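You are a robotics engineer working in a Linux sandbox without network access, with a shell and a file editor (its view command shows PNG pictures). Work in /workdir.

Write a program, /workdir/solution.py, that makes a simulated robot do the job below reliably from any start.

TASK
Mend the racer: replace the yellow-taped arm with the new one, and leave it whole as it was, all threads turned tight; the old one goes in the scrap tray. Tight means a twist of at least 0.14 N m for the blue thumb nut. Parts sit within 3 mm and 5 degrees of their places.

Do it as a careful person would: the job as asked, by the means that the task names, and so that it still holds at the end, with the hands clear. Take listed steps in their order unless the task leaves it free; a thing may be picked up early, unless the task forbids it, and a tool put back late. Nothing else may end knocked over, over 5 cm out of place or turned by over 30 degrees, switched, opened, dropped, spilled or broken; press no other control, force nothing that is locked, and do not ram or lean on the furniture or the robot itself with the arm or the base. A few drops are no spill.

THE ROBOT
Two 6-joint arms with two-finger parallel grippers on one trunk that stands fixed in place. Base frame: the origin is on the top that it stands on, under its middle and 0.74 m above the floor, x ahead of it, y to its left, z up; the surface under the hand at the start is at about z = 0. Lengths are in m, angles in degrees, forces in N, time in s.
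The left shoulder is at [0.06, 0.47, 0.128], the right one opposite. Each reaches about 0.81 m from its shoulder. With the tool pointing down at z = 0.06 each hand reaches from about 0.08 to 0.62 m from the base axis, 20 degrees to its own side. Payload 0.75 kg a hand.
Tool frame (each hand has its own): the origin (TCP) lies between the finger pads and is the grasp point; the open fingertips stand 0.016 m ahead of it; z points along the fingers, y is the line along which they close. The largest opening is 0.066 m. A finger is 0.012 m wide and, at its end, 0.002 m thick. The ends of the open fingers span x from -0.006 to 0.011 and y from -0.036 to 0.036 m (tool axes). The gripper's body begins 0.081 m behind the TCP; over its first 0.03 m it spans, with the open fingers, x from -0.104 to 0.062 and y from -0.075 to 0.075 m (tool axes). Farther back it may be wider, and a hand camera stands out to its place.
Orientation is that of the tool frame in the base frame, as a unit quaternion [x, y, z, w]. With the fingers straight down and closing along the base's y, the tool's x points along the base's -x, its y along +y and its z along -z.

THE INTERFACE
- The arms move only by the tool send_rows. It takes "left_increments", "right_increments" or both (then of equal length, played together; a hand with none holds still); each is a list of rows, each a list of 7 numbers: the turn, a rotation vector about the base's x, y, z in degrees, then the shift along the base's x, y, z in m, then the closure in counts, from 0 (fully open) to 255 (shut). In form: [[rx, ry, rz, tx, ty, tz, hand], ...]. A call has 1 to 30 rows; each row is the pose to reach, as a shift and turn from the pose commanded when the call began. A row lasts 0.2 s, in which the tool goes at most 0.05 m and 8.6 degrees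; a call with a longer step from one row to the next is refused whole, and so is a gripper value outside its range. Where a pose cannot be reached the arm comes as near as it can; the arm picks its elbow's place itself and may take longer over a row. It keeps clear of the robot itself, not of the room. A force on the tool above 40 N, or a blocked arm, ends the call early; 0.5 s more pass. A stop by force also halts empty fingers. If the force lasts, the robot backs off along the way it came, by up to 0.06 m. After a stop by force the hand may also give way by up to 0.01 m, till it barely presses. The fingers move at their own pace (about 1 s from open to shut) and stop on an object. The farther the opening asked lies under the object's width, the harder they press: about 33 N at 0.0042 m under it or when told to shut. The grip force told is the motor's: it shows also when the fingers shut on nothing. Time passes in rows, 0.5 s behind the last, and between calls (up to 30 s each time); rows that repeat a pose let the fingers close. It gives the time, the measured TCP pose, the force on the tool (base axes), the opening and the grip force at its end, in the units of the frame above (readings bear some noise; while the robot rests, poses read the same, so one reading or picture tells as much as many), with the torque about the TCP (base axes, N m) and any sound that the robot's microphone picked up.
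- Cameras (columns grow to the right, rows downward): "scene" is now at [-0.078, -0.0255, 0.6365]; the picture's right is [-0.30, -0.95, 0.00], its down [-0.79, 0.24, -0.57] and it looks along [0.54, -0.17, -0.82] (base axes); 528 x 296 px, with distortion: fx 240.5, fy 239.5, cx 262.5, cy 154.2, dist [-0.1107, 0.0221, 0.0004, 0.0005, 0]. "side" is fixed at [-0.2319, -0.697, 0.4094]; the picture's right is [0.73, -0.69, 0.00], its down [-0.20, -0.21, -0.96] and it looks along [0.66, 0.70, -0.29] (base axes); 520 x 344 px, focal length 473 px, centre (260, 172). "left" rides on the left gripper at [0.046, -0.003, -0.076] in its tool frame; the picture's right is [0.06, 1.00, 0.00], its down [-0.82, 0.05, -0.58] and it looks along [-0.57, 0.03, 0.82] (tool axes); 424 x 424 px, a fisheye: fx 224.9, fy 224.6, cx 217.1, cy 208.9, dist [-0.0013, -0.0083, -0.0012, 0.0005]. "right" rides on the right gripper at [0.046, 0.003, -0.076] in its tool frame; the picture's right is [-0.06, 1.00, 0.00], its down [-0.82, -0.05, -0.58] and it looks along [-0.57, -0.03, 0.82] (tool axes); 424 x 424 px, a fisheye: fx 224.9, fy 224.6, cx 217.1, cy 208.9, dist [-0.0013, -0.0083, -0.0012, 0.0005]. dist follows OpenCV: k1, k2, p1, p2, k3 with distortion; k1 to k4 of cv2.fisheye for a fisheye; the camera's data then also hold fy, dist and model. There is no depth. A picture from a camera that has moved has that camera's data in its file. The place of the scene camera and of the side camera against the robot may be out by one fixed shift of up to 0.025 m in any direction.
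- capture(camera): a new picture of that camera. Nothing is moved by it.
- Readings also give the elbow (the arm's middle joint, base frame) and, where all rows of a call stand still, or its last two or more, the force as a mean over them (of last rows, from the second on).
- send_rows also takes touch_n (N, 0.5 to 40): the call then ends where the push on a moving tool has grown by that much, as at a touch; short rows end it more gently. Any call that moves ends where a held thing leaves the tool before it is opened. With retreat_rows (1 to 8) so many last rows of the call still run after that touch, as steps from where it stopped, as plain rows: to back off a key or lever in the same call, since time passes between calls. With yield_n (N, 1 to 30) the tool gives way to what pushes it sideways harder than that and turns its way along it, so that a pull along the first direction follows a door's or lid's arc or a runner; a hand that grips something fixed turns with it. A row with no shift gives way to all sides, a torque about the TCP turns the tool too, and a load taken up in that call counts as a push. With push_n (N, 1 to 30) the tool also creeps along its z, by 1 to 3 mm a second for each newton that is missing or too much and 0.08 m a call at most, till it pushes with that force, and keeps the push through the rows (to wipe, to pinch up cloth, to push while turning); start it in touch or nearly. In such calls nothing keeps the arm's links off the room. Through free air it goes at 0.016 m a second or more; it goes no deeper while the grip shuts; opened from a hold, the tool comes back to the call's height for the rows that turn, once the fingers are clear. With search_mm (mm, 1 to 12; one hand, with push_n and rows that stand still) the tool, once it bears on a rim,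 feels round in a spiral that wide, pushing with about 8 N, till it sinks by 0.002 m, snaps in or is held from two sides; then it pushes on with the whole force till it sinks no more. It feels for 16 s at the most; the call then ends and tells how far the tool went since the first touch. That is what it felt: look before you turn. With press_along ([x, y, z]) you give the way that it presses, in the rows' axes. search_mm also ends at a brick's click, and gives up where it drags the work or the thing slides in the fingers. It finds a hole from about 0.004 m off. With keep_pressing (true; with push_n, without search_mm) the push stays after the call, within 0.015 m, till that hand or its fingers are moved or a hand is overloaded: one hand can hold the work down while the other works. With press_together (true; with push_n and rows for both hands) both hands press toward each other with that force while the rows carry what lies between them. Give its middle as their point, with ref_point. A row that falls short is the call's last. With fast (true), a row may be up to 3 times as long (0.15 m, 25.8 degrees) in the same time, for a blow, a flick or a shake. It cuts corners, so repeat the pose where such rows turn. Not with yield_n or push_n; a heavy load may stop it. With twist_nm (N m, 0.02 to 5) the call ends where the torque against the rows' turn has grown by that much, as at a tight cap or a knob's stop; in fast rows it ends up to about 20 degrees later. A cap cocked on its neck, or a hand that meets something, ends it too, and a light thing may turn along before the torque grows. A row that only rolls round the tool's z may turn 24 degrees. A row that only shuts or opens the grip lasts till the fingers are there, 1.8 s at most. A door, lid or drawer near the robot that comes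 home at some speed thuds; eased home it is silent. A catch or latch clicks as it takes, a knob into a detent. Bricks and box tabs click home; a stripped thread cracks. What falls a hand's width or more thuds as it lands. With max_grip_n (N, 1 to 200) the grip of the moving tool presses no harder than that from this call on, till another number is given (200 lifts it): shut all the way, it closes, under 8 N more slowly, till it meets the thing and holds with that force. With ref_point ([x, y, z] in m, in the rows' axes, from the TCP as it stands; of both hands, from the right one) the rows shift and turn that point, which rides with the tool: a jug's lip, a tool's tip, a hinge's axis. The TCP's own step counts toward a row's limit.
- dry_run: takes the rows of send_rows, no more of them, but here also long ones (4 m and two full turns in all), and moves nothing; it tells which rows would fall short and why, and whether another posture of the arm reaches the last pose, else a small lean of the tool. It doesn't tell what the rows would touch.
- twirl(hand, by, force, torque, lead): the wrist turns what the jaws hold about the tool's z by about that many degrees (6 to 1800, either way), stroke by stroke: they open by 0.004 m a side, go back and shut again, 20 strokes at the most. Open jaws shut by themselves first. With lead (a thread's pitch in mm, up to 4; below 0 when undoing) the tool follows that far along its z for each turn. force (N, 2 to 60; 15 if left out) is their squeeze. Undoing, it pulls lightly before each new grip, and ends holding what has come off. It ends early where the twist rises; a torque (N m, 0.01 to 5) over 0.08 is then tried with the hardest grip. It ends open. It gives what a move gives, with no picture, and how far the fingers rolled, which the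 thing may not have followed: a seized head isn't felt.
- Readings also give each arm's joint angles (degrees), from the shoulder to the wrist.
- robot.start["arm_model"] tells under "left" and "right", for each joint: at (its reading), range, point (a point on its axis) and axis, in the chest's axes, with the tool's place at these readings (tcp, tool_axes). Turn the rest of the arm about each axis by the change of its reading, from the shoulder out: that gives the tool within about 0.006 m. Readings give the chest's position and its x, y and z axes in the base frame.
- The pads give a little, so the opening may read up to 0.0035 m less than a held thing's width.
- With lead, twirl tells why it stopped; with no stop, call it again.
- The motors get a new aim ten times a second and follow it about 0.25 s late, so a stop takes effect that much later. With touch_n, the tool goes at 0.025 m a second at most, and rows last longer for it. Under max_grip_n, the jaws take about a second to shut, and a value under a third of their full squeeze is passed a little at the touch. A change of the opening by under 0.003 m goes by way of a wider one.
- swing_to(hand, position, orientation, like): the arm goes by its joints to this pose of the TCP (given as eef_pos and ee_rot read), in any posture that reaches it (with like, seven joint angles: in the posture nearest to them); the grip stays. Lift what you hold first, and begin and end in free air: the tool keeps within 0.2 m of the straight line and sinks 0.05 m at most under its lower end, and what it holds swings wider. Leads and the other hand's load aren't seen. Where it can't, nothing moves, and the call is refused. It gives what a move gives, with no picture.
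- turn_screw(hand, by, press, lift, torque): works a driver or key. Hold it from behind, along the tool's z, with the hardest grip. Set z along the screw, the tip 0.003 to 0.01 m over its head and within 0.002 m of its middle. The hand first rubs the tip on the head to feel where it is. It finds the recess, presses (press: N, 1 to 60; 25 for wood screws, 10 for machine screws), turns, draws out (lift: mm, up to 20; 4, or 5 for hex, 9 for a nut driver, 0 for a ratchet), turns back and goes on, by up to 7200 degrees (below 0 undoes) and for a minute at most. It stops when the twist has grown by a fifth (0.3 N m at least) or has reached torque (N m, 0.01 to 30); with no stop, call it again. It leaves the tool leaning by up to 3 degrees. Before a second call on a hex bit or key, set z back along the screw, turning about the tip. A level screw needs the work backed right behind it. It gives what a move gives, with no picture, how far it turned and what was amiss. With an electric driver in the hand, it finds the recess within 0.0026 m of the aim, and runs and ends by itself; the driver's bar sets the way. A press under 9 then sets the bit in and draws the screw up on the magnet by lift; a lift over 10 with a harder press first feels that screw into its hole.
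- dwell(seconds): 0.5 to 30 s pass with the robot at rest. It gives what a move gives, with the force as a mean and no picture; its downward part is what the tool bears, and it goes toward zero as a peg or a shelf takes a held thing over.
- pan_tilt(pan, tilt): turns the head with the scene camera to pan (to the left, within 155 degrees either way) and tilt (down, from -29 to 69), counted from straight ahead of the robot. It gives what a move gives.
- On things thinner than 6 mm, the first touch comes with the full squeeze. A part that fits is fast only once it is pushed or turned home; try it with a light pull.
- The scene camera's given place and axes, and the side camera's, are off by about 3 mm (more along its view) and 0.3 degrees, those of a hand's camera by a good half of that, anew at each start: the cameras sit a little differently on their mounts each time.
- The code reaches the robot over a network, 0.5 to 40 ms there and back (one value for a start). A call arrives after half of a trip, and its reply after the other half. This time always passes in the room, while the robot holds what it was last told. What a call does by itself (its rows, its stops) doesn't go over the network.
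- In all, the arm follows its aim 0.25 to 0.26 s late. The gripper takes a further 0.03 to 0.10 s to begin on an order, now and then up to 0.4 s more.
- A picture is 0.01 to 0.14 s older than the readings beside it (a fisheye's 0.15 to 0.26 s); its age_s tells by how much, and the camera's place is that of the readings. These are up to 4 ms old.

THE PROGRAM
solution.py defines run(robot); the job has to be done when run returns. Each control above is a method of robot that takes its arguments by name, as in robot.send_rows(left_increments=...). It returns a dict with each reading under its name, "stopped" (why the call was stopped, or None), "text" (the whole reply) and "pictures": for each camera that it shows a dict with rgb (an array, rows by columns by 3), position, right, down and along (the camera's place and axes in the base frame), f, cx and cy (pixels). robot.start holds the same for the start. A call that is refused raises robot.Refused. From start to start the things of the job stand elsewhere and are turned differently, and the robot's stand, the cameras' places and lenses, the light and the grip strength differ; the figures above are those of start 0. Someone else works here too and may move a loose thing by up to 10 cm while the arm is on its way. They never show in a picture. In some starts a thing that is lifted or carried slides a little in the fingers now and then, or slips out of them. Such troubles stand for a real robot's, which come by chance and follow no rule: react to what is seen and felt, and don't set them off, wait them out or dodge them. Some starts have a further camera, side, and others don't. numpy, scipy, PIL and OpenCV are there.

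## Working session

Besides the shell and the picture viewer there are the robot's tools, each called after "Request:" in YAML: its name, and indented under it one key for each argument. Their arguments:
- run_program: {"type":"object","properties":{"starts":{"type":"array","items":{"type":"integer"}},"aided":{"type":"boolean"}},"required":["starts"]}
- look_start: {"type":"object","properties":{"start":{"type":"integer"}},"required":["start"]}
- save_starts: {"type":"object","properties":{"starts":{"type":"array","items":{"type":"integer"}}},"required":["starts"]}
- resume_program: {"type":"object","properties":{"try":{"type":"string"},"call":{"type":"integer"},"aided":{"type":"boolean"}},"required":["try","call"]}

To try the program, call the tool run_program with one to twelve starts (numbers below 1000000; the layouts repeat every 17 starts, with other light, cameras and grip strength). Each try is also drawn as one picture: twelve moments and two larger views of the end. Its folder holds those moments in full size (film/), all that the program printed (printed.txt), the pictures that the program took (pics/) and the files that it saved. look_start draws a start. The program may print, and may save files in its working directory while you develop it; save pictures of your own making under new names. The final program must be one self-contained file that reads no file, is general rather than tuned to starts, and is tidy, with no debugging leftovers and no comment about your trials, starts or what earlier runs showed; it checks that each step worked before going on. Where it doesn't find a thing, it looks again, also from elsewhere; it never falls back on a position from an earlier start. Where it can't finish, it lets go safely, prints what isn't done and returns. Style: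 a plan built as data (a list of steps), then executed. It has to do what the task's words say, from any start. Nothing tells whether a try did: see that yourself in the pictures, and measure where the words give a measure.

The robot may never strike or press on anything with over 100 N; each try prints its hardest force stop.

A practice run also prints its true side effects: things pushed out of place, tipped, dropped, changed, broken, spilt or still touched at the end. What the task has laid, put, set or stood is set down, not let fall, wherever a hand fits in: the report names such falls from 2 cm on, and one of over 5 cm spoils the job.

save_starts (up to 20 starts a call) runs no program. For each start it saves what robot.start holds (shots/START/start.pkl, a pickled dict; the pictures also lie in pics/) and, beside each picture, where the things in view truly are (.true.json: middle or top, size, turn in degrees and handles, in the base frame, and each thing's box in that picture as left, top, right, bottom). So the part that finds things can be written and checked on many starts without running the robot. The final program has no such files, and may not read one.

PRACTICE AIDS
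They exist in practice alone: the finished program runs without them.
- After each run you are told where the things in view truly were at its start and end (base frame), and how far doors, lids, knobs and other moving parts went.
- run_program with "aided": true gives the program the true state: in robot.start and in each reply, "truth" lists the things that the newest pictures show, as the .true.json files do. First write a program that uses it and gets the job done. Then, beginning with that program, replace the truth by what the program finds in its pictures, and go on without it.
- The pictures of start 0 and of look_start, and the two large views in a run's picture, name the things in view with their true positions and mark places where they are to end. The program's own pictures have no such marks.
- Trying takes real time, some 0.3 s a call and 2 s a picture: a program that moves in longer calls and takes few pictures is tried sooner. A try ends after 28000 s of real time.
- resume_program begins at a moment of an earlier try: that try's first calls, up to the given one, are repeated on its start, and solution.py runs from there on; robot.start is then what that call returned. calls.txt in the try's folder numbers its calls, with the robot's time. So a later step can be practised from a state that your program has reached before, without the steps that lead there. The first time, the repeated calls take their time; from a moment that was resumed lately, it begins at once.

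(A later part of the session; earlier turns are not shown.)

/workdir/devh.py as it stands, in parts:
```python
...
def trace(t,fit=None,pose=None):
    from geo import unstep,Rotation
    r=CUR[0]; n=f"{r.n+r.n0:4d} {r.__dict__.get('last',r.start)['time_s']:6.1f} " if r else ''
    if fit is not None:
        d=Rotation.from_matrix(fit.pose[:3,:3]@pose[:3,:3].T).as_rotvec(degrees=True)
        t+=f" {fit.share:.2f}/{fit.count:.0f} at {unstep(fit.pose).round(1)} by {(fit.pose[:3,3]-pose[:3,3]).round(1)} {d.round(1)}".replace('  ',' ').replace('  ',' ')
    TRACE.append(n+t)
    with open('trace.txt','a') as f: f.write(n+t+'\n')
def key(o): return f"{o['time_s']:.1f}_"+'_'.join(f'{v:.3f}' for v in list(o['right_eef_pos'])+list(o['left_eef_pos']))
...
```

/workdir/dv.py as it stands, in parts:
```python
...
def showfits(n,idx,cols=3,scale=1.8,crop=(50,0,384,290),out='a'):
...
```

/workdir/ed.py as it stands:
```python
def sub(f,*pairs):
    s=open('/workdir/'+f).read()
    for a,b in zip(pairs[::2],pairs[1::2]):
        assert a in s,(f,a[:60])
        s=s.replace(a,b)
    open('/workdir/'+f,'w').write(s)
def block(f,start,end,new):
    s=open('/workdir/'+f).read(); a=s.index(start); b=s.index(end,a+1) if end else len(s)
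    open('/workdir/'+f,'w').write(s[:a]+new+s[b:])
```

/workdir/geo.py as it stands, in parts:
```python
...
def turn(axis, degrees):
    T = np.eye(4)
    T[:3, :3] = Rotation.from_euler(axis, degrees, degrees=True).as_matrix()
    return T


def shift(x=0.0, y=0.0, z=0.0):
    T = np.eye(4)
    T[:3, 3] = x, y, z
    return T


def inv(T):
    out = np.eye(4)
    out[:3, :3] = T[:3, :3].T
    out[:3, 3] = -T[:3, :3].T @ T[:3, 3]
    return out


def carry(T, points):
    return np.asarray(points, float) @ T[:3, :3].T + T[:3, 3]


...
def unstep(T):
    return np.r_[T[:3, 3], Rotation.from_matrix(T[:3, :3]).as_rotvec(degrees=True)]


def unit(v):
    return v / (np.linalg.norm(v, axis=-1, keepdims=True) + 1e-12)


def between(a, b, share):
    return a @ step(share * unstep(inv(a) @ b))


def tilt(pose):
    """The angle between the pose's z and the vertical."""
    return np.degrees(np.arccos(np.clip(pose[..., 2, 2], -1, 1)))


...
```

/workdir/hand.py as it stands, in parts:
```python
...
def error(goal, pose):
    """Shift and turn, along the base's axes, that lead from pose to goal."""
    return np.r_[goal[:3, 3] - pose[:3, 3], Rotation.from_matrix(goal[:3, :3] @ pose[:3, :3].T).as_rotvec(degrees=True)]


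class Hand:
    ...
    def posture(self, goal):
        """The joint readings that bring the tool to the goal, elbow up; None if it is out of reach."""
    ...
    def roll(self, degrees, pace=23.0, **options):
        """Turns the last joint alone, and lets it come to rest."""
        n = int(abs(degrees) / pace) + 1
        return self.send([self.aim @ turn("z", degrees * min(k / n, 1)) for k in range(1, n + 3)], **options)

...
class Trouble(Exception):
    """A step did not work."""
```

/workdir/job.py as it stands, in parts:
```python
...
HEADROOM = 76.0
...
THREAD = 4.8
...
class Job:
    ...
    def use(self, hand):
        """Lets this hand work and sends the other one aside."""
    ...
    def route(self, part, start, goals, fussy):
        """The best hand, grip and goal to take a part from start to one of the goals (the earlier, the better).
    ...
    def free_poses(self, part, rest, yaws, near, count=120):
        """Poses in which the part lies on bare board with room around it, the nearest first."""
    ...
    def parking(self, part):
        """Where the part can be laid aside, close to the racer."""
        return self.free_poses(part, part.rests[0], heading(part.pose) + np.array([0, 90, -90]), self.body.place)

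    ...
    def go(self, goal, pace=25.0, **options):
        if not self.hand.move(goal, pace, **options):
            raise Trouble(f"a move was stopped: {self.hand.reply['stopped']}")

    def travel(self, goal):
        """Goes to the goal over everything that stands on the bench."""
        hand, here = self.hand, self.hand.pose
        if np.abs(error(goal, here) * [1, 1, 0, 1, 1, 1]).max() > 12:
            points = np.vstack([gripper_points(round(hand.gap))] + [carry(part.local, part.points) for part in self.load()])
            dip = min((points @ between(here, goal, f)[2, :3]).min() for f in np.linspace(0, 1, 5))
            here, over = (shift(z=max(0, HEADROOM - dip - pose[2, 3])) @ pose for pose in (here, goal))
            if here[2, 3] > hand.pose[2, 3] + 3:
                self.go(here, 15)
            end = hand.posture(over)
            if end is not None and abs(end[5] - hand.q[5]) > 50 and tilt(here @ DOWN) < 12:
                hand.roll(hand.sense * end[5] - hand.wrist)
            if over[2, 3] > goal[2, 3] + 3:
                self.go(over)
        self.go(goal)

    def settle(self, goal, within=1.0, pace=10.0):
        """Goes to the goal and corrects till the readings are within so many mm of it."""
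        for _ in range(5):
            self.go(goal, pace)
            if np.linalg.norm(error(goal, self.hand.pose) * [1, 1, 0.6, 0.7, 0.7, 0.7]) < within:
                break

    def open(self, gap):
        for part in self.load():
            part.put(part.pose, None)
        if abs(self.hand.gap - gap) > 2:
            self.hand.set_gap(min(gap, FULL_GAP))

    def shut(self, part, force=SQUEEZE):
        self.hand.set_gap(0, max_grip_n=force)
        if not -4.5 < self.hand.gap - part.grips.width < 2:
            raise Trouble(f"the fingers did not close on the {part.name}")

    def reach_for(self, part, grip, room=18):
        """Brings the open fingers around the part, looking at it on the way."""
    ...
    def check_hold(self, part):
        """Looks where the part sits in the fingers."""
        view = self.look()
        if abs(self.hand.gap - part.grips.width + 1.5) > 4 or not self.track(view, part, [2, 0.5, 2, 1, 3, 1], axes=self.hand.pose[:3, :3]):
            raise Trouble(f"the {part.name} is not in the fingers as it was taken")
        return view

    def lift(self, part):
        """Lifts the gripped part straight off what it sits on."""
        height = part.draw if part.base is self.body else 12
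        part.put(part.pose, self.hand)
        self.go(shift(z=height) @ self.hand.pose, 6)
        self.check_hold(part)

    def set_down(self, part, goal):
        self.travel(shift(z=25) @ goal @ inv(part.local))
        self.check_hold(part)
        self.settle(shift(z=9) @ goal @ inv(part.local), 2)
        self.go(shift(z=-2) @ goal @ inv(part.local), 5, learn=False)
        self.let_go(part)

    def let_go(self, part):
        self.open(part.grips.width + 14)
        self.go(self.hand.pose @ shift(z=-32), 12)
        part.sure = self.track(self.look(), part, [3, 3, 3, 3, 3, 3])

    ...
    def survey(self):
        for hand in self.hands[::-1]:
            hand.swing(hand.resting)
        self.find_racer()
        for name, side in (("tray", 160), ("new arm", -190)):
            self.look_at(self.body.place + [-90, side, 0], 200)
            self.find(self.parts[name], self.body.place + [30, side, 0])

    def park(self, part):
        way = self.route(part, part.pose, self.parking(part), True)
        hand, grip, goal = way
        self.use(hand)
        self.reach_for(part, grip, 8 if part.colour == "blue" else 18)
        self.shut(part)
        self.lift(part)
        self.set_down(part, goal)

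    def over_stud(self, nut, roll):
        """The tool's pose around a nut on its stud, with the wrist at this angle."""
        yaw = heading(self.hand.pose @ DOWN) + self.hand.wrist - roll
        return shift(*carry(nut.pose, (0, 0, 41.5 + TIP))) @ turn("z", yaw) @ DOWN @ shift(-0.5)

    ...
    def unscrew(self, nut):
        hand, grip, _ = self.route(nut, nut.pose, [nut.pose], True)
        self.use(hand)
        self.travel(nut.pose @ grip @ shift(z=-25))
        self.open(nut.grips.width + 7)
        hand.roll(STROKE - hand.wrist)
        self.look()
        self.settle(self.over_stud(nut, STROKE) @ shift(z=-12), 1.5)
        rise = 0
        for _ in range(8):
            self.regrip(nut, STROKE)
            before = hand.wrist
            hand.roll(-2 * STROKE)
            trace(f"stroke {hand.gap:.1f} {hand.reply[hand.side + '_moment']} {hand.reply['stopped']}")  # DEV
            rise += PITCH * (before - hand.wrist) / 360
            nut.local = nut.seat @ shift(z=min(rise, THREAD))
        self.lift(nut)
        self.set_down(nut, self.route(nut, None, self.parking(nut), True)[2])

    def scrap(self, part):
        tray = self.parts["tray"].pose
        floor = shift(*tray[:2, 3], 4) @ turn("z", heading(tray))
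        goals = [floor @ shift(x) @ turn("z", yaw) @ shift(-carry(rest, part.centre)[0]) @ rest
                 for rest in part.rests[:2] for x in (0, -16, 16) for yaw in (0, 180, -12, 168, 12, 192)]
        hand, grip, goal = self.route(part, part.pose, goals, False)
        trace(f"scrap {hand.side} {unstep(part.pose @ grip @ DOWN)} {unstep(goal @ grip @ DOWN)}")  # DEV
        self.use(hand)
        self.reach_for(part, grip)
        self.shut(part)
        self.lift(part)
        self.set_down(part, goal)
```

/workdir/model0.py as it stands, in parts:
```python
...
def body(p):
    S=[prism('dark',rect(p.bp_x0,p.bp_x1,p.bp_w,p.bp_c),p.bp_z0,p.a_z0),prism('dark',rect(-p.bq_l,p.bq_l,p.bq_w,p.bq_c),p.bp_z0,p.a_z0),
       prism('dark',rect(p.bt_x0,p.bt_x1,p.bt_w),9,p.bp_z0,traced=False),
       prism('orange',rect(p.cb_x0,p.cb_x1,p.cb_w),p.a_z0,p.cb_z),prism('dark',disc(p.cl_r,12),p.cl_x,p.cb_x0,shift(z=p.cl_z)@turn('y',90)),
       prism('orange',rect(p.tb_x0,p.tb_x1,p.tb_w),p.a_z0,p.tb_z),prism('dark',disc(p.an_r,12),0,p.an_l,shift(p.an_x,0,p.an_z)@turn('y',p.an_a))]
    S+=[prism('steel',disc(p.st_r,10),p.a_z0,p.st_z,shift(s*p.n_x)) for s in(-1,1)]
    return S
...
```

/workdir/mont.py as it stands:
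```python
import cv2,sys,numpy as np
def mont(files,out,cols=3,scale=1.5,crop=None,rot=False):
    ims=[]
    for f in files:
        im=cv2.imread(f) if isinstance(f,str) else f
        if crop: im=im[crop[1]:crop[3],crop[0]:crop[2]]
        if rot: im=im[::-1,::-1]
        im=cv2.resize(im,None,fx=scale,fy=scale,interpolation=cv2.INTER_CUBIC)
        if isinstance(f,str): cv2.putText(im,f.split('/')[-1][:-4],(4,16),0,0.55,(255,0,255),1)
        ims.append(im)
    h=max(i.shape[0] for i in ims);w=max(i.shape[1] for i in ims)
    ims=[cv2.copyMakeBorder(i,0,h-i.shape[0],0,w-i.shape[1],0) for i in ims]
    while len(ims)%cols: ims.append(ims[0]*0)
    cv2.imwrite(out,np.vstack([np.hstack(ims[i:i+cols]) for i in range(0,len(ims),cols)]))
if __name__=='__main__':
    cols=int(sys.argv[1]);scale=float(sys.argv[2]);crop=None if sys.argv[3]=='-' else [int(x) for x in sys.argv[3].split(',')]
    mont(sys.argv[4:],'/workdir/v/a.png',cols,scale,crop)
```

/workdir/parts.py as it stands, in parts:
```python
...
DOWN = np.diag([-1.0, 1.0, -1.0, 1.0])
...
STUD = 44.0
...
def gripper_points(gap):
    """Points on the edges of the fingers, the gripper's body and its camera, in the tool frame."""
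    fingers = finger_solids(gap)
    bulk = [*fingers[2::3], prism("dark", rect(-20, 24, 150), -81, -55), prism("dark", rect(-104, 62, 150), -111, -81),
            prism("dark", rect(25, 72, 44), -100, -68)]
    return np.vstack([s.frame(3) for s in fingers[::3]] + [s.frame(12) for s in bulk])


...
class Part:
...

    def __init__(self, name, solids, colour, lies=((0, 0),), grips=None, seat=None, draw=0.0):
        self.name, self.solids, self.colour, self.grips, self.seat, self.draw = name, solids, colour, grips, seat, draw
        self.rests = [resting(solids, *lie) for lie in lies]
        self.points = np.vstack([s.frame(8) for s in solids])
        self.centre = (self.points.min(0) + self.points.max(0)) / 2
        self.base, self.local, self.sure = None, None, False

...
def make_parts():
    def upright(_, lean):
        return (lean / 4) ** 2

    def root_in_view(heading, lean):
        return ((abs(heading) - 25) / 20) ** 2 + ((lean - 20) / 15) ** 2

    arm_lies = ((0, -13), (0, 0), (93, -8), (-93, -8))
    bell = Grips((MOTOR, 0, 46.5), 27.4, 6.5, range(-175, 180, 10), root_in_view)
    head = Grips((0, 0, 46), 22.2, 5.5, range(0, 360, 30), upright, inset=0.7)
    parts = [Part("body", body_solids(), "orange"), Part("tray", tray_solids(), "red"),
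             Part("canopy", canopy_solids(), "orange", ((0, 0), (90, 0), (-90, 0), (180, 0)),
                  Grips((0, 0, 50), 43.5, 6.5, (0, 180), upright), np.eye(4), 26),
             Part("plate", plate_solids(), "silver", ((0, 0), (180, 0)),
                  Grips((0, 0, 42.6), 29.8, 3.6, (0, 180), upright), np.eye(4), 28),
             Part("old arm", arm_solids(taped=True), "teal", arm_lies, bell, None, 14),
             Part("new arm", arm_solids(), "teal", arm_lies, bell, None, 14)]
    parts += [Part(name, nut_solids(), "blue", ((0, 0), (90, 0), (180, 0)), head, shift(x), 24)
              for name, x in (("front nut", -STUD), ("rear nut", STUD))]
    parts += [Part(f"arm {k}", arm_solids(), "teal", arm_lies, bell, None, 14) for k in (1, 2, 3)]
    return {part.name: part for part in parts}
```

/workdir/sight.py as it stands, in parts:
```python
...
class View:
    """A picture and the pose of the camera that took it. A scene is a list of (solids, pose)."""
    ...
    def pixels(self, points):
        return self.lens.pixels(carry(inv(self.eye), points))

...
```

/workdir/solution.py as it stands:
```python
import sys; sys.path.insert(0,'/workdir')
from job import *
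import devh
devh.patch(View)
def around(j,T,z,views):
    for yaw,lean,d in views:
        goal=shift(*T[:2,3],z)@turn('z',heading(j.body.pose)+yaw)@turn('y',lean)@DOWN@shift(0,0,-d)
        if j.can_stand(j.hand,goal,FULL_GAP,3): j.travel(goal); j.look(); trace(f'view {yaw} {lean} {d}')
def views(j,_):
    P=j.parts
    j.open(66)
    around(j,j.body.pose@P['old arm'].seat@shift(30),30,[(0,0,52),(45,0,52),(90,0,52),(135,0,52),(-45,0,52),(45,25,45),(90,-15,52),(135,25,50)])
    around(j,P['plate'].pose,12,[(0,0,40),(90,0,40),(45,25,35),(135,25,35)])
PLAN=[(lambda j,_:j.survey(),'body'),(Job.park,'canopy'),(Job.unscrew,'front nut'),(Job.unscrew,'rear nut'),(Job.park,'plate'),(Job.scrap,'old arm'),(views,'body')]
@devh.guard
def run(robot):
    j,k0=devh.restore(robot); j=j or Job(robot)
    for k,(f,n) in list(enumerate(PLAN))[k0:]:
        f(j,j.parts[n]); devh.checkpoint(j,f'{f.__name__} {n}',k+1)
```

View /workdir/v/a.png

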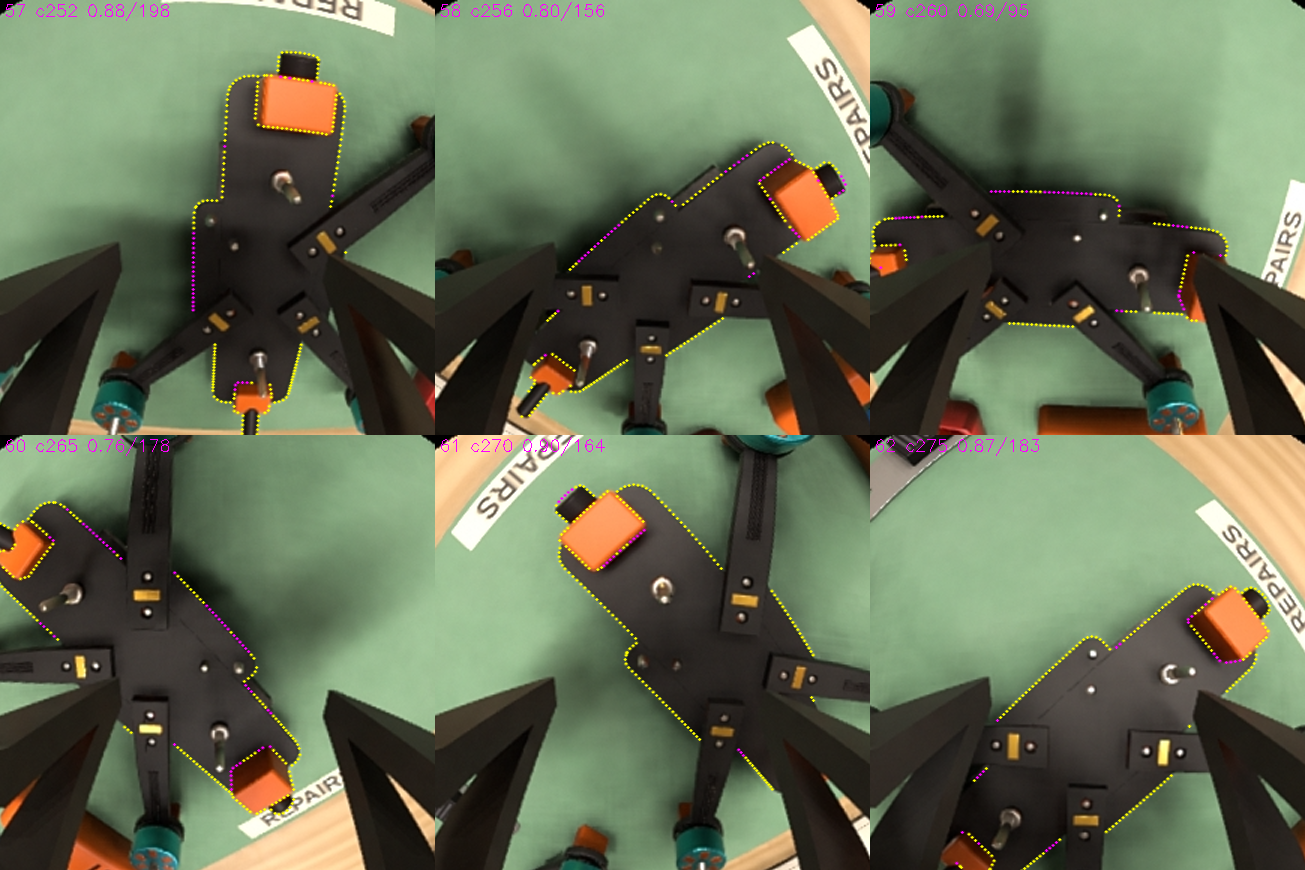

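```bash
cd /workdir && cat > rect.py <<'E'
import pickle,sys,numpy as np
from job import *
from dv import draw,mont
def load(d):
    d='/workdir/runs/'+d
    return [e for e in pickle.load(open(d+'/log.pkl','rb')) if e['kind']=='shot'],pickle.load(open(d+'/fits.pkl','rb'))
def ortho(v,T,xr,yr,s=12,gain=2.0,grid=5):
    """plane z=0 of T; x to the right, y up"""
    x,y=np.meshgrid(np.arange(xr[0],xr[1],1/s),np.arange(yr[1],yr[0],-1/s))
    uv=v.pixels(carry(T,np.stack([x,y,0*x],-1))).astype(np.float32)
    im=cv2.remap(v.rgb,uv[...,0],uv[...,1],cv2.INTER_CUBIC)
    im=np.ascontiguousarray((255*np.clip(im/255,0,1)**(1/gain)).astype(np.uint8)[...,::-1])
    for gx in range(int(np.ceil(xr[0]/grid))*grid,int(xr[1])+1,grid):
        for gy in range(int(np.ceil(yr[0]/grid))*grid,int(yr[1])+1,grid):
            cv2.circle(im,(int((gx-xr[0])*s),int((yr[1]-gy)*s)),1,(255,0,255) if gx%10==0 and gy%10==0 else (0,255,0),-1)
    return im
E
python - <<'E'
from rect import *
S,F=load('015_start14'); ims=[]
for i in (57,58,59,60,61,62):
    f=[x for x in F if x['idx']==i][0]; v=View(S[i]['pic'],f['eye']); B=f['pose']
    e=carry(inv(B@turn('z',-135)),v.eye[:3,3]); 
    im=ortho(v,B@turn('z',-135)@shift(z=28.5),(15,45),(-8,8),14); cv2.putText(im,f'{i} eye {e.round()}',(2,12),0,.45,(0,255,255)); ims.append(im)
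for i,a in ((60,135),(61,135),(62,135)):
    f=[x for x in F if x['idx']==i][0]; v=View(S[i]['pic'],f['eye']); B=f['pose']
    e=carry(inv(B@turn('z',a)),v.eye[:3,3]); 
    im=ortho(v,B@turn('z',a)@shift(z=34),(15,45),(-8,8),14); cv2.putText(im,f'{i} eye {e.round()}',(2,12),0,.45,(0,255,255)); ims.append(im)
for i in (58,59,60):
    f=[x for x in F if x['idx']==i][0]; v=View(S[i]['pic'],f['eye']); B=f['pose']
    e=carry(inv(B@shift(-44)),v.eye[:3,3]); a=np.degrees(np.arctan2(e[1],e[0]))
    im=ortho(v,B@shift(-44)@turn('z',a)@turn('x',90)@turn('y',90)@turn('z',90),(25,65),(-8,8),10.5); cv2.putText(im,f'{i} eye {e.round()}',(2,12),0,.45,(0,255,255)); ims.append(im)
mont(ims,'v/a.png',3,1)
E
```

```text
(no output)
```

View /workdir/v/a.png

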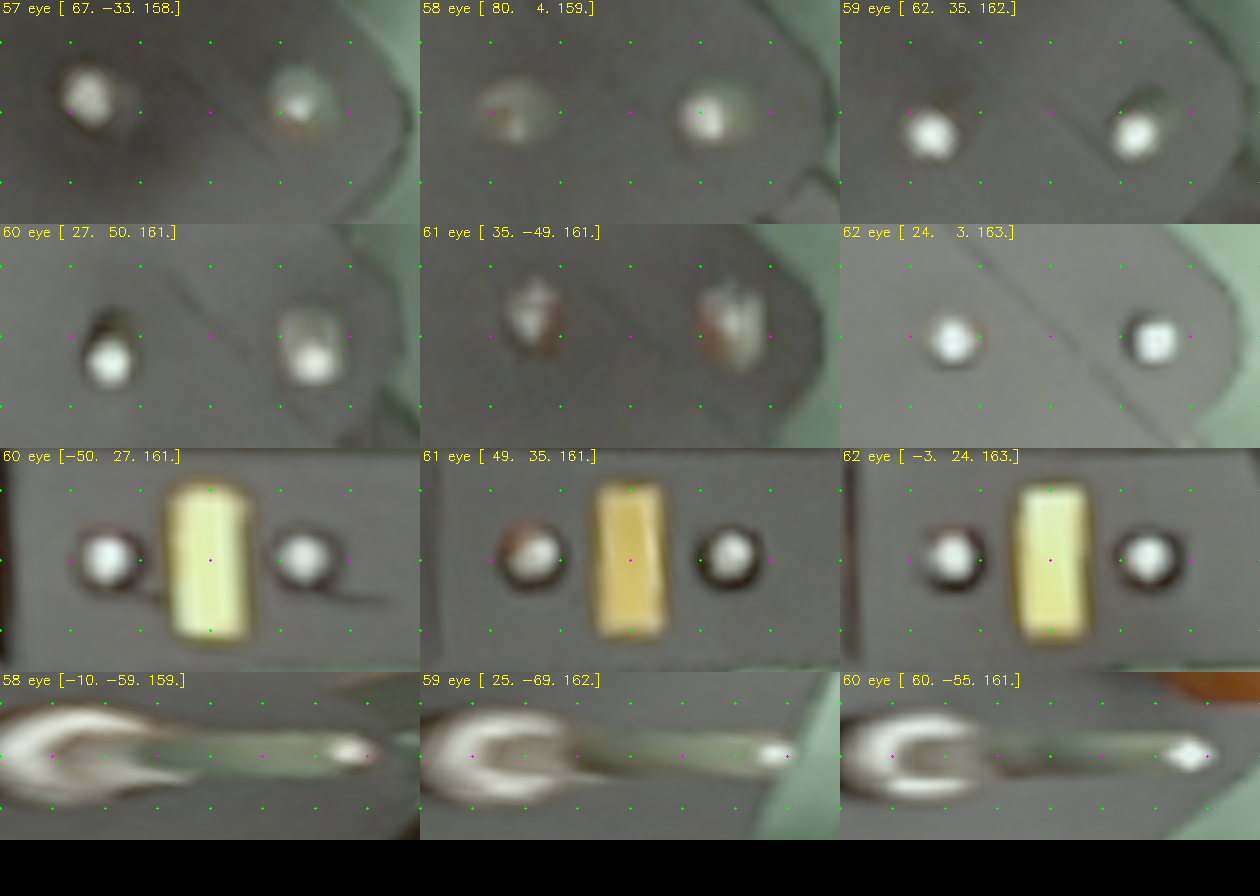

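```bash
cd /workdir && python - <<'E'
from rect import *
ims=[]
for d in ('015_start0','015_start14'):
    S,F=load(d)
    P=[x for x in F if x['n']==8 and len(x['args'][0][0].corners)==40 and x['args'][0][0].stuff=='silver']
    for f in (P[2],P[-1]):
        v=View(S[f['idx']]['pic'],f['eye']); e=carry(inv(f['pose']),v.eye[:3,3])
        im=ortho(v,f['pose']@shift(z=36.6),(-62,62),(-25,25),5,1.0); cv2.putText(im,f"{f['idx']} eye {e.round()}",(2,12),0,.45,(0,255,255)); ims.append(im)
mont(ims,'v/a.png',2,1)
ims=[]
for d in ('015_start0','015_start14'):
    S,F=load(d)
    P=[x for x in F if x['n']==2]
    for f in (P[2],P[-1]):
        v=View(S[f['idx']]['pic'],f['eye']); e=carry(inv(f['pose']),v.eye[:3,3]); print(f['share'],f['count'],unstep(f['pose']))
        im=ortho(v,f['pose']@shift(z=50),(-15,15),(-15,15),10,1.8); cv2.putText(im,f"{f['idx']} eye {e.round()}",(2,12),0,.45,(0,255,255)); ims.append(im)
mont(ims,'v/b.png',4,1)
a,b=cv2.imread('v/a.png'),cv2.imread('v/b.png'); w=max(a.shape[1],b.shape[1])
cv2.imwrite('v/a.png',np.vstack([np.pad(x,((0,0),(0,w-x.shape[1]),(0,0))) for x in (a,b)]))
E
```

```text
0.8905342308039554 39.18350615537404 [338.2  -40.34 -27.12   0.55   0.42  -2.34]
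0.8323419290647373 36.62304487884844 [278.95  -0.1  -26.91  -0.12   0.14  -1.59]
0.7593242790596648 30.372971162386595 [341.05 240.38 -30.91   0.14  -0.12  -0.68]
0.9739493466784385 39.93192321381598 [281.17 238.99 -30.41  -0.52   0.41  -1.99]
```

View /workdir/v/a.png

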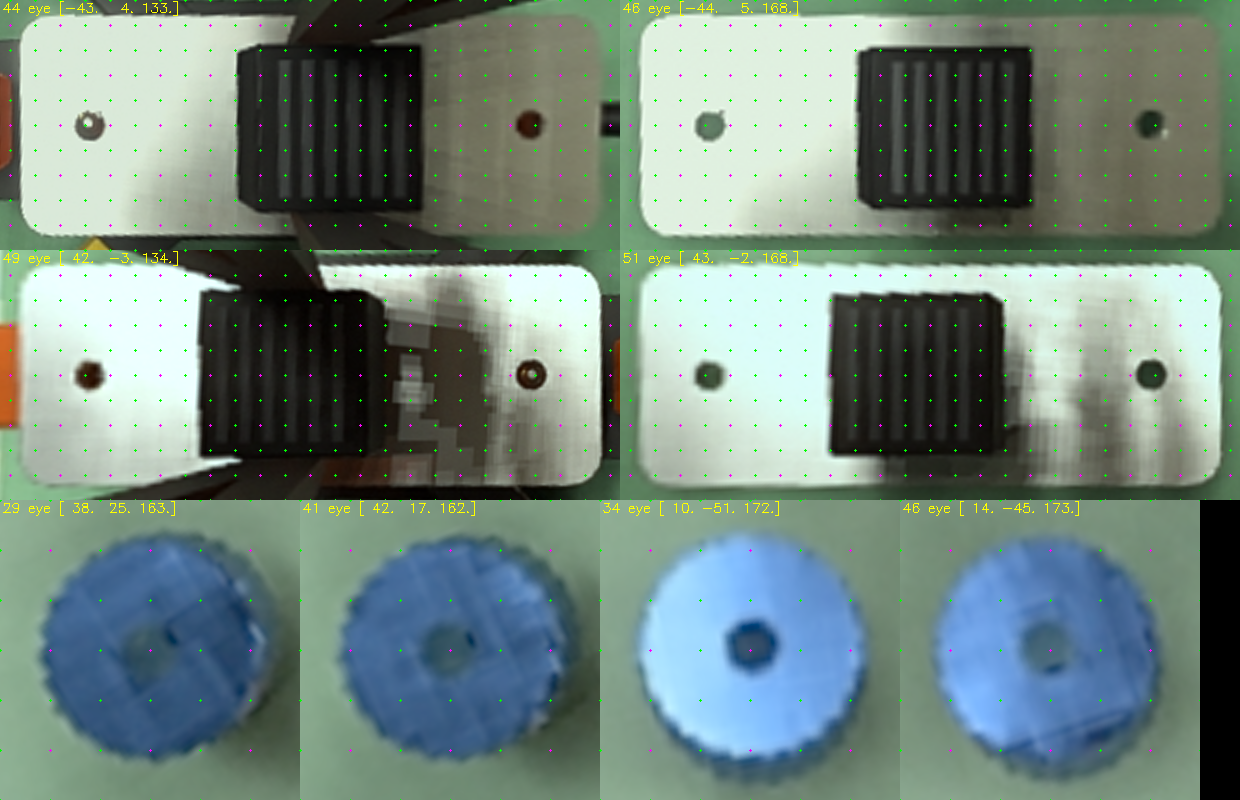

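```bash
cd /workdir && cat > e1.py <<'E'
from ed import *
block('job.py','    def travel','    def settle','''    def raised(self, pose, dip):
        """The pose at travelling height, drawn in toward the shoulder as far as reach demands."""
        pose = shift(z=max(0, HEADROOM - dip - pose[2, 3])) @ pose
        inward = unit(self.hand.points[0, :2] - pose[:2, 3])
        poses = (shift(*(k * inward)) @ pose for k in range(0, 120, 8))
        return next((p for p in poses if self.hand.posture(p) is not None), pose)

    def travel(self, goal):
        """Goes to the goal over everything that stands on the bench."""
        hand, here = self.hand, self.hand.pose
        if np.abs(error(goal, here) * [1, 1, 0, 1, 1, 1]).max() > 12:
            points = np.vstack([gripper_points(round(hand.gap))] + [carry(part.local, part.points) for part in self.load()])
            dip = min((points @ between(here, goal, f)[2, :3]).min() for f in np.linspace(0, 1, 5))
            here, over = self.raised(here, dip), self.raised(goal, dip)
            if here[2, 3] > hand.pose[2, 3] + 3:
                self.go(here, 15)
            end = hand.posture(over)
            if end is not None and abs(end[5] - hand.q[5]) > 50 and tilt(here @ DOWN) < 12:
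                hand.roll(hand.sense * end[5] - hand.wrist)
            if over[2, 3] > goal[2, 3] + 3:
                self.go(over)
        self.go(goal)

''')
block('job.py','    def park(self','    def over_stud','''    def relay(self, part, goals, fussy):
        """A route to a place on the board from which the part can be taken on to the goals."""
        stops = self.free_poses(part, part.rests[0], range(0, 360, 45), self.body.place, 64)
        return self.route(part, part.pose, [stop for stop in stops if self.route(part, stop, goals, fussy)], False)

    def take(self, part, goals, fussy=True):
        """Gets the part into the fingers so that it can be put at one of the goals, and returns that goal."""
        for _ in range(4):
            held = part.base is self.hand
            way = self.route(part, None if held else part.pose, goals, fussy)
            detour = way is None
            if detour:
                way = self.route(part, None, self.parking(part), False) if held else self.relay(part, goals, fussy)
            if way is None:
                break
            hand, grip, goal = way
            trace(f"take {part.name} {hand.side} {detour} {unstep(part.pose @ grip @ DOWN)} {unstep(goal @ grip @ DOWN)}")  # DEV
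            if not held:
                self.use(hand)
                self.reach_for(part, grip, 10 if part.colour == "blue" else 18)
                self.shut(part)
                self.lift(part)
            if not detour:
                return goal
            self.set_down(part, goal)
        raise Trouble(f"no grip takes the {part.name} to its place")

    def park(self, part):
        self.set_down(part, self.take(part, self.parking(part)))

    def miss(self, part, seat):
        """How far the part's holes are beside their place, and how far the highest is above it."""
        off = carry(inv(self.body.pose) @ part.pose, part.holes) - carry(seat, part.holes)
        trace(f"miss {off.round(1).tolist()} f {self.hand.reply[self.hand.side + '_force']}")  # DEV
        return np.linalg.norm(off[:, :2], axis=1).max(), off[:, 2].max()

    def lower(self, part, seat, height, **options):
        """Brings the held part to this height over its seat and looks how it stands there."""
        self.go(shift(z=height) @ self.body.pose @ seat @ inv(part.local), 4, **options)
        self.check_hold(part)
        return self.miss(part, seat)

    def insert(self, part, seat):
        """Lines the held part up over its pins or studs and lowers it onto them; tells whether it went all the way."""
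        entry = part.entry - seat[2, 3]
        for attempt in range(8):
            self.lower(part, seat, entry + 7)
            self.lower(part, seat, entry + 4)
            if self.lower(part, seat, entry + 1.2)[0] < 0.45 + 0.1 * attempt:
                break
        for height in np.linspace(entry - 4, -1, int(entry / 7) + 2):
            if self.lower(part, seat, height, learn=False)[1] > height + 3:
                return False
        return True

    def mount(self, part, seats=None):
        goal = self.take(part, [self.body.pose @ seat for seat in seats or [part.seat]])
        seat = min(seats or [part.seat], key=lambda seat: np.linalg.norm(error(goal, self.body.pose @ seat)))
        self.travel(shift(z=part.entry + 14 - seat[2, 3]) @ self.body.pose @ seat @ inv(part.local))
        self.check_hold(part)
        for _ in range(4):
            if self.insert(part, seat):
                break
        else:
            raise Trouble(f"the {part.name} does not go onto its place")
        self.let_go(part)
        self.miss(part, seat)
        part.base, part.local = self.body, seat

''')
sub('job.py','''        hand, grip, goal = self.route(part, part.pose, goals, False)
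        trace(f"scrap {hand.side} {unstep(part.pose @ grip @ DOWN)} {unstep(goal @ grip @ DOWN)}")  # DEV
        self.use(hand)
        self.reach_for(part, grip)
        self.shut(part)
        self.lift(part)
        self.set_down(part, goal)''','''        self.set_down(part, self.take(part, goals, False))''',
'''        self.set_down(nut, self.route(nut, None, self.parking(nut), True)[2])''','''        self.park(nut)''',
'''        height = part.draw if part.base is self.body else 12''','''        height = part.entry + 6 if part.base is self.body else 12''')
sub('parts.py','seat=None, draw=0.0):','seat=None, holes=None, entry=0.0):',
'''        self.name, self.solids, self.colour, self.grips, self.seat, self.draw = name, solids, colour, grips, seat, draw
''','''        self.name, self.solids, self.colour, self.grips = name, solids, colour, grips
        self.seat, self.holes, self.entry = seat, holes, entry
''','np.eye(4), 26)','np.eye(4), [(-STUD, 0, 37), (STUD, 0, 37)], 14)','np.eye(4), 28)','np.eye(4), [(-STUD, 0, 34.5), (STUD, 0, 34.5)], 24)',
'bell, None, 14','bell, None, roots, 5','shift(x), 24)','shift(x), [(0, 0, 36.6)], 22)',
'''    bell = Grips''','''    roots = [(23, 0, 28.5), (37, 0, 28.5)]
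    bell = Grips''')
sub('job.py','''        height = part.entry + 6 if''','''        height = part.entry + 8 if''')
E
python e1.py; python - <<'E'
from ed import *
block('solution.py','def around','@devh.guard','''PLAN=[(lambda j,_:j.survey(),'body'),(Job.park,'canopy'),(Job.unscrew,'front nut'),(Job.unscrew,'rear nut'),(Job.park,'plate'),(Job.scrap,'old arm'),
(Job.mount,'new arm'),(Job.mount,'plate'),(lambda j,n:j.mount(n,[n.seat@shift(z=THREAD)@turn('z',a) for a in range(0,360,90)]),'front nut')]
''')
E
grep -n '===' runs/015_start0/trace.txt runs/015_start14/trace.txt
```

```text
runs/015_start0/trace.txt:42:  32   61.5 === <lambda> body
runs/015_start0/trace.txt:54:  52   88.9 === park canopy
runs/015_start0/trace.txt:86: 116  200.9 === unscrew front nut
runs/015_start0/trace.txt:118: 176  306.1 === unscrew rear nut
runs/015_start0/trace.txt:129: 198  337.7 === park plate
runs/015_start14/trace.txt:42:  32   60.2 === <lambda> body
runs/015_start14/trace.txt:68:  66  117.1 === park canopy
runs/015_start14/trace.txt:100: 130  225.9 === unscrew front nut
runs/015_start14/trace.txt:132: 198  342.6 === unscrew rear nut
runs/015_start14/trace.txt:143: 222  381.4 === park plate
runs/015_start14/trace.txt:155: 247  422.7 === scrap old arm
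```

```bash
cd /workdir && grep -n dwell runs/015_start0/calls.txt runs/015_start14/calls.txt | cut -c1-120; ls runs/015_start0 | grep ck_
```

```text
runs/015_start0/calls.txt:32:32 61.5 s dwell
runs/015_start0/calls.txt:52:52 88.9 s dwell
runs/015_start0/calls.txt:116:116 200.9 s dwell
runs/015_start0/calls.txt:176:176 306.1 s dwell
runs/015_start0/calls.txt:198:198 337.7 s dwell
runs/015_start14/calls.txt:32:32 60.2 s dwell
runs/015_start14/calls.txt:66:66 117.1 s dwell
runs/015_start14/calls.txt:130:130 225.9 s dwell
runs/015_start14/calls.txt:198:198 342.6 s dwell
runs/015_start14/calls.txt:222:222 381.4 s dwell
runs/015_start14/calls.txt:247:247 422.7 s dwell
ck_200.9_0.329_-0.034_0.063_0.229_0.400_0.253.pkl
ck_306.1_0.269_0.006_0.062_0.229_0.400_0.253.pkl
ck_337.7_0.260_-0.348_0.068_0.229_0.400_0.253.pkl
ck_61.5_0.404_-0.359_0.129_0.229_0.400_0.253.pkl
ck_88.9_0.319_-0.270_0.069_0.229_0.400_0.253.pkl
```

Request:
resume_program:
  try: "runs/015_start0"
  call: 198
  aided: true

```text
start 0: the program ran to its end; ended at 338 s after 0 calls; force stops 0; side effects: none; picture: runs/016_start0/film.png
truly, at the start (base frame, m): arm middle [0.377, -0.172, 0.038], turned -45.0 degrees; arm middle [0.377, -0.077, 0.038], turned 45.0 degrees; arm middle [0.283, -0.078, 0.038], turned 135.0 degrees; arm middle [0.386, -0.367, 0.03], turned 39.0 degrees; silver clamp plate middle [0.33, -0.125, 0.041], turned -90.0 degrees; orange canopy middle [0.33, -0.125, 0.051], turned -90.0 degrees; yellow-taped arm middle [0.283, -0.172, 0.038], turned -135.0 degrees; scrap top [0.42, 0.08, 0.013], turned -90.0 degrees; scrap tray middle [0.42, 0.08, 0.023], turned -90.0 degrees; racer body middle [0.334, -0.125, 0.034], turned -90.0 degrees; green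 repair board middle [0.33, -0.125, 0.014], turned -90.0 degrees; racer leaflet middle [0.608, -0.134, 0.133], turned -91.0 degrees; landing pad middle [0.366, 0.37, 0.001], its own corners [[0.208, 0.537, 0.001], [0.205, 0.21, 0.001], [0.535, 0.212, 0.001], [0.425, 0.393, 0.001]], 88% lying open; grey wire reel middle [0.699, 0.265, 0.377], turned 90.0 degrees
truly, at the end (base frame, m): arm middle [0.377, -0.173, 0.038], turned -45.0 degrees; arm middle [0.377, -0.078, 0.038], turned 45.0 degrees; arm middle [0.283, -0.078, 0.038], turned 135.0 degrees; arm middle [0.386, -0.367, 0.03], turned 39.0 degrees; silver clamp plate middle [0.259, -0.353, 0.016], turned -90.0 degrees; blue thumb nut middle [0.332, -0.033, 0.016], turned -57.0 degrees; blue thumb nut middle [0.272, 0.006, 0.016], turned -56.0 degrees; orange canopy middle [0.319, -0.272, 0.023], turned -90.0 degrees; yellow-taped arm middle [0.283, -0.173, 0.038], turned -135.0 degrees; scrap top [0.42, 0.08, 0.013], turned -90.0 degrees; racer body middle [0.334, -0.125, 0.034], turned -90.0 degrees; green repair board middle [0.33, -0.125, 0.014], turned -90.0 degrees; landing pad middle [0.366, 0.37, 0.001], its own corners [[0.208, 0.537, 0.001], [0.205, 0.21, 0.001], [0.535, 0.212, 0.001], [0.425, 0.393, 0.001]], 88% lying open; racer leaflet middle [0.608, -0.134, 0.133], turned -91.0 degrees; scrap tray middle [0.42, 0.08, 0.023], turned -90.0 degrees
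EXC IndexError('list index out of range')
```

```bash
cd /workdir; tail -8 runs/016_start0/trace.txt; ls runs/016_start0; grep -n "^19[78] " runs/016_start0/calls.txt;  python - <<'E'
import pickle
L=pickle.load(open('/workdir/runs/015_start0/log.pkl','rb'))
print(L[197]['kind'],L[197]['n'],L[197]['o']['text'][:420])
E
```

```text
  File "solution.py", line 9, in run
    j,k0=devh.restore(robot); j=j or Job(robot)
         ~~~~~~~~~~~~^^^^^^^
  File "/workdir/devh.py", line 54, in restore
    f=sorted(glob.glob(f'/workdir/runs/*/ck_{key(robot.start)}.pkl'))[-1]
      ~~~~~~~~~~~~~~~~~~~~~~~~~~~~~~~~~~~~~~~~~~~~~~~~~~~~~~~~~~~~~~~^^^^
IndexError: list index out of range

calls.txt
film
film.png
fits.pkl
log.pkl
printed.txt
solution.py
trace.txt
197:197 336.5 s capture
198:198 337.7 s dwell
dwell 198 time_s: 337.7
left_eef_pos: [0.229, 0.4002, 0.2529]
left_ee_rot: [-0.001, 1.0, -0.002, 0.005]
left_force: [0.5, 0.1, -0.6]
left_mean force: [0.04, 0.16, 0.19]
left_moment: [-0.01, 0.02, 0.0]
left_finger_gap: 0.066
left_grip_force: 0.2
left_joint angles: [22.5, -33.6, 0.0, 115.6, -0.1, 97.4, 22.6]
left_elbow: [-0.0461, 0.5148, 0.4139]
right_eef_pos: [0.2598, -0.3485, 0.0684]
right_ee_rot: [0.02, 0.999, 0.024, -0.005]
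```

```bash
cd /workdir && python - <<'E'
from ed import *
sub('devh.py','''    f=sorted(glob.glob(f'/workdir/runs/*/ck_{key(robot.start)}.pkl'))[-1]
''','''    vec=lambda k:np.array(list(map(float,k.split('_'))))*[.002,1,1,1,1,1,1]
    f=min(sorted(glob.glob('/workdir/runs/*/ck_*.pkl'))[::-1],key=lambda f:abs(vec(os.path.basename(f)[3:-4])-vec(key(robot.start))).max())
    trace(f'restored {f} for {key(robot.start)}')
''')
E
```

```text
(no output)
```

Request:
resume_program:
  try: "runs/015_start0"
  call: 198
  aided: true

```text
start 0: the program ran to its end; ended at 374 s after 18 calls; force stops 0; side effects: rq cracked is still touched; picture: runs/017_start0/film.png
truly, at the start (base frame, m): arm middle [0.377, -0.172, 0.038], turned -45.0 degrees; arm middle [0.377, -0.077, 0.038], turned 45.0 degrees; arm middle [0.283, -0.078, 0.038], turned 135.0 degrees; arm middle [0.386, -0.367, 0.03], turned 39.0 degrees; silver clamp plate middle [0.33, -0.125, 0.041], turned -90.0 degrees; orange canopy middle [0.33, -0.125, 0.051], turned -90.0 degrees; yellow-taped arm middle [0.283, -0.172, 0.038], turned -135.0 degrees; scrap top [0.42, 0.08, 0.013], turned -90.0 degrees; scrap tray middle [0.42, 0.08, 0.023], turned -90.0 degrees; racer body middle [0.334, -0.125, 0.034], turned -90.0 degrees; green repair board middle [0.33, -0.125, 0.014], turned -90.0 degrees; racer leaflet middle [0.608, -0.134, 0.133], turned -91.0 degrees; landing pad middle [0.366, 0.37, 0.001], its own corners [[0.208, 0.537, 0.001], [0.205, 0.21, 0.001], [0.535, 0.212, 0.001], [0.425, 0.393, 0.001]], 88% lying open; grey wire reel middle [0.699, 0.265, 0.377], turned 90.0 degrees
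truly, at the end (base frame, m): arm middle [0.377, -0.172, 0.038], turned -45.0 degrees; arm middle [0.377, -0.078, 0.038], turned 44.0 degrees; arm middle [0.282, -0.077, 0.038], turned 135.0 degrees; arm middle [0.386, -0.367, 0.03], turned 39.0 degrees; silver clamp plate middle [0.259, -0.353, 0.016], turned -90.0 degrees; blue thumb nut middle [0.332, -0.033, 0.016], turned -57.0 degrees; blue thumb nut middle [0.272, 0.007, 0.016], turned -56.0 degrees; orange canopy middle [0.319, -0.272, 0.023], turned -90.0 degrees; yellow-taped arm middle [0.402, 0.07, 0.065], turned -66.0 degrees; scrap top [0.42, 0.08, 0.013], turned -90.0 degrees; scrap tray middle [0.42, 0.08, 0.023], turned -90.0 degrees; racer body middle [0.334, -0.124, 0.034], turned -90.0 degrees; green repair board middle [0.33, -0.125, 0.014], turned -90.0 degrees; racer leaflet middle [0.608, -0.134, 0.133], turned -91.0 degrees; landing pad middle [0.366, 0.37, 0.001], its own corners [[0.208, 0.537, 0.001], [0.205, 0.21, 0.001], [0.535, 0.212, 0.001], [0.425, 0.393, 0.001]], 88% lying open
EXC Trouble('the old arm is not in the fingers as it was taken')
```

```bash
cd /workdir; cat > tr.sh <<'E'
#!/bin/bash
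# tr.sh run [n] [exclude]
grep -v "spot\|\^\^\|~~\| cal \|  x \[\|^  File\|^    \w\|^$${3:+\\|$3}" /workdir/runs/$1/trace.txt | sed 's/-0\. /0 /g; s/  */ /g; s/\[ /[/g; s/\. / /g' | cut -c1-150 | tail -${2:-30}
E
chmod +x tr.sh; ./tr.sh 017_start0; python -c "
from dv import *
showfits('017_start0',[-4,-3,-2,-1],2,1.5,(20,0,400,300))"
```

```text
 0 337.7 restored /workdir/runs/015_start0/ck_337.7_0.260_-0.348_0.068_0.229_0.400_0.253.pkl for 337.7_0.260_-0.348_0.069_0.229_0.400_0.253
 198 337.7 take old arm right False [254.19 -208.66 54.14 39.24 10.04 -146.72] [417.83 13.19 58.01 30.92 18.37 -115.41]
 203 346.9 body 0.74/74 at [335 -133.6 -0.2 -0.1 0 -1.2] by [-0.3 0 -0.2] [0 0 -0.]
 203 346.9 old arm 0.94/128 at [334.6 -133.7 -0.1 -0.5 0.1 -136.1] by [-0.4 -0.1 0.1] [0 0.4 0.1]
 205 349.1 body 0.84/97 at [335.7 -132 0.5 0 0.1 -1.1] by [0.7 1.6 0.6] [0.1 0.1 0.2]
 205 349.1 old arm 0.87/137 at [335.4 -132.4 1.3 -0.2 0.3 -136 ] by [0.1 -0.3 0.7] [0.1 -0.2 -0.1]
 211 357.2 body 0.80/94 at [333.1 -133.4 -0.2 -0.1 0.1 -1.3] by [-2.5 -1.4 -0.7] [-0.1 0 -0.2]
 211 357.2 old arm 0.78/126 at [332.7 -133.4 13.2 -1.1 0.3 -135.7] by [-2.1 -0.2 -0.8] [-0.1 0.6 0.4]
 216 373.8 body 0.46/23 at [333 -133.6 -0.1 0 0 -1.6] by [-0.1 -0.2 0.1] [0.1 -0.1 -0.3]
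 216 373.8 old arm 0.19/38 at [447.2 126 24.3 0.9 0.8 -103.4] by [2.7 5.6 1.9] [1.3 -0.4 0 ]
 216 373.8 Traceback (most recent call last):
hand.Trouble: the old arm is not in the fingers as it was taken
```

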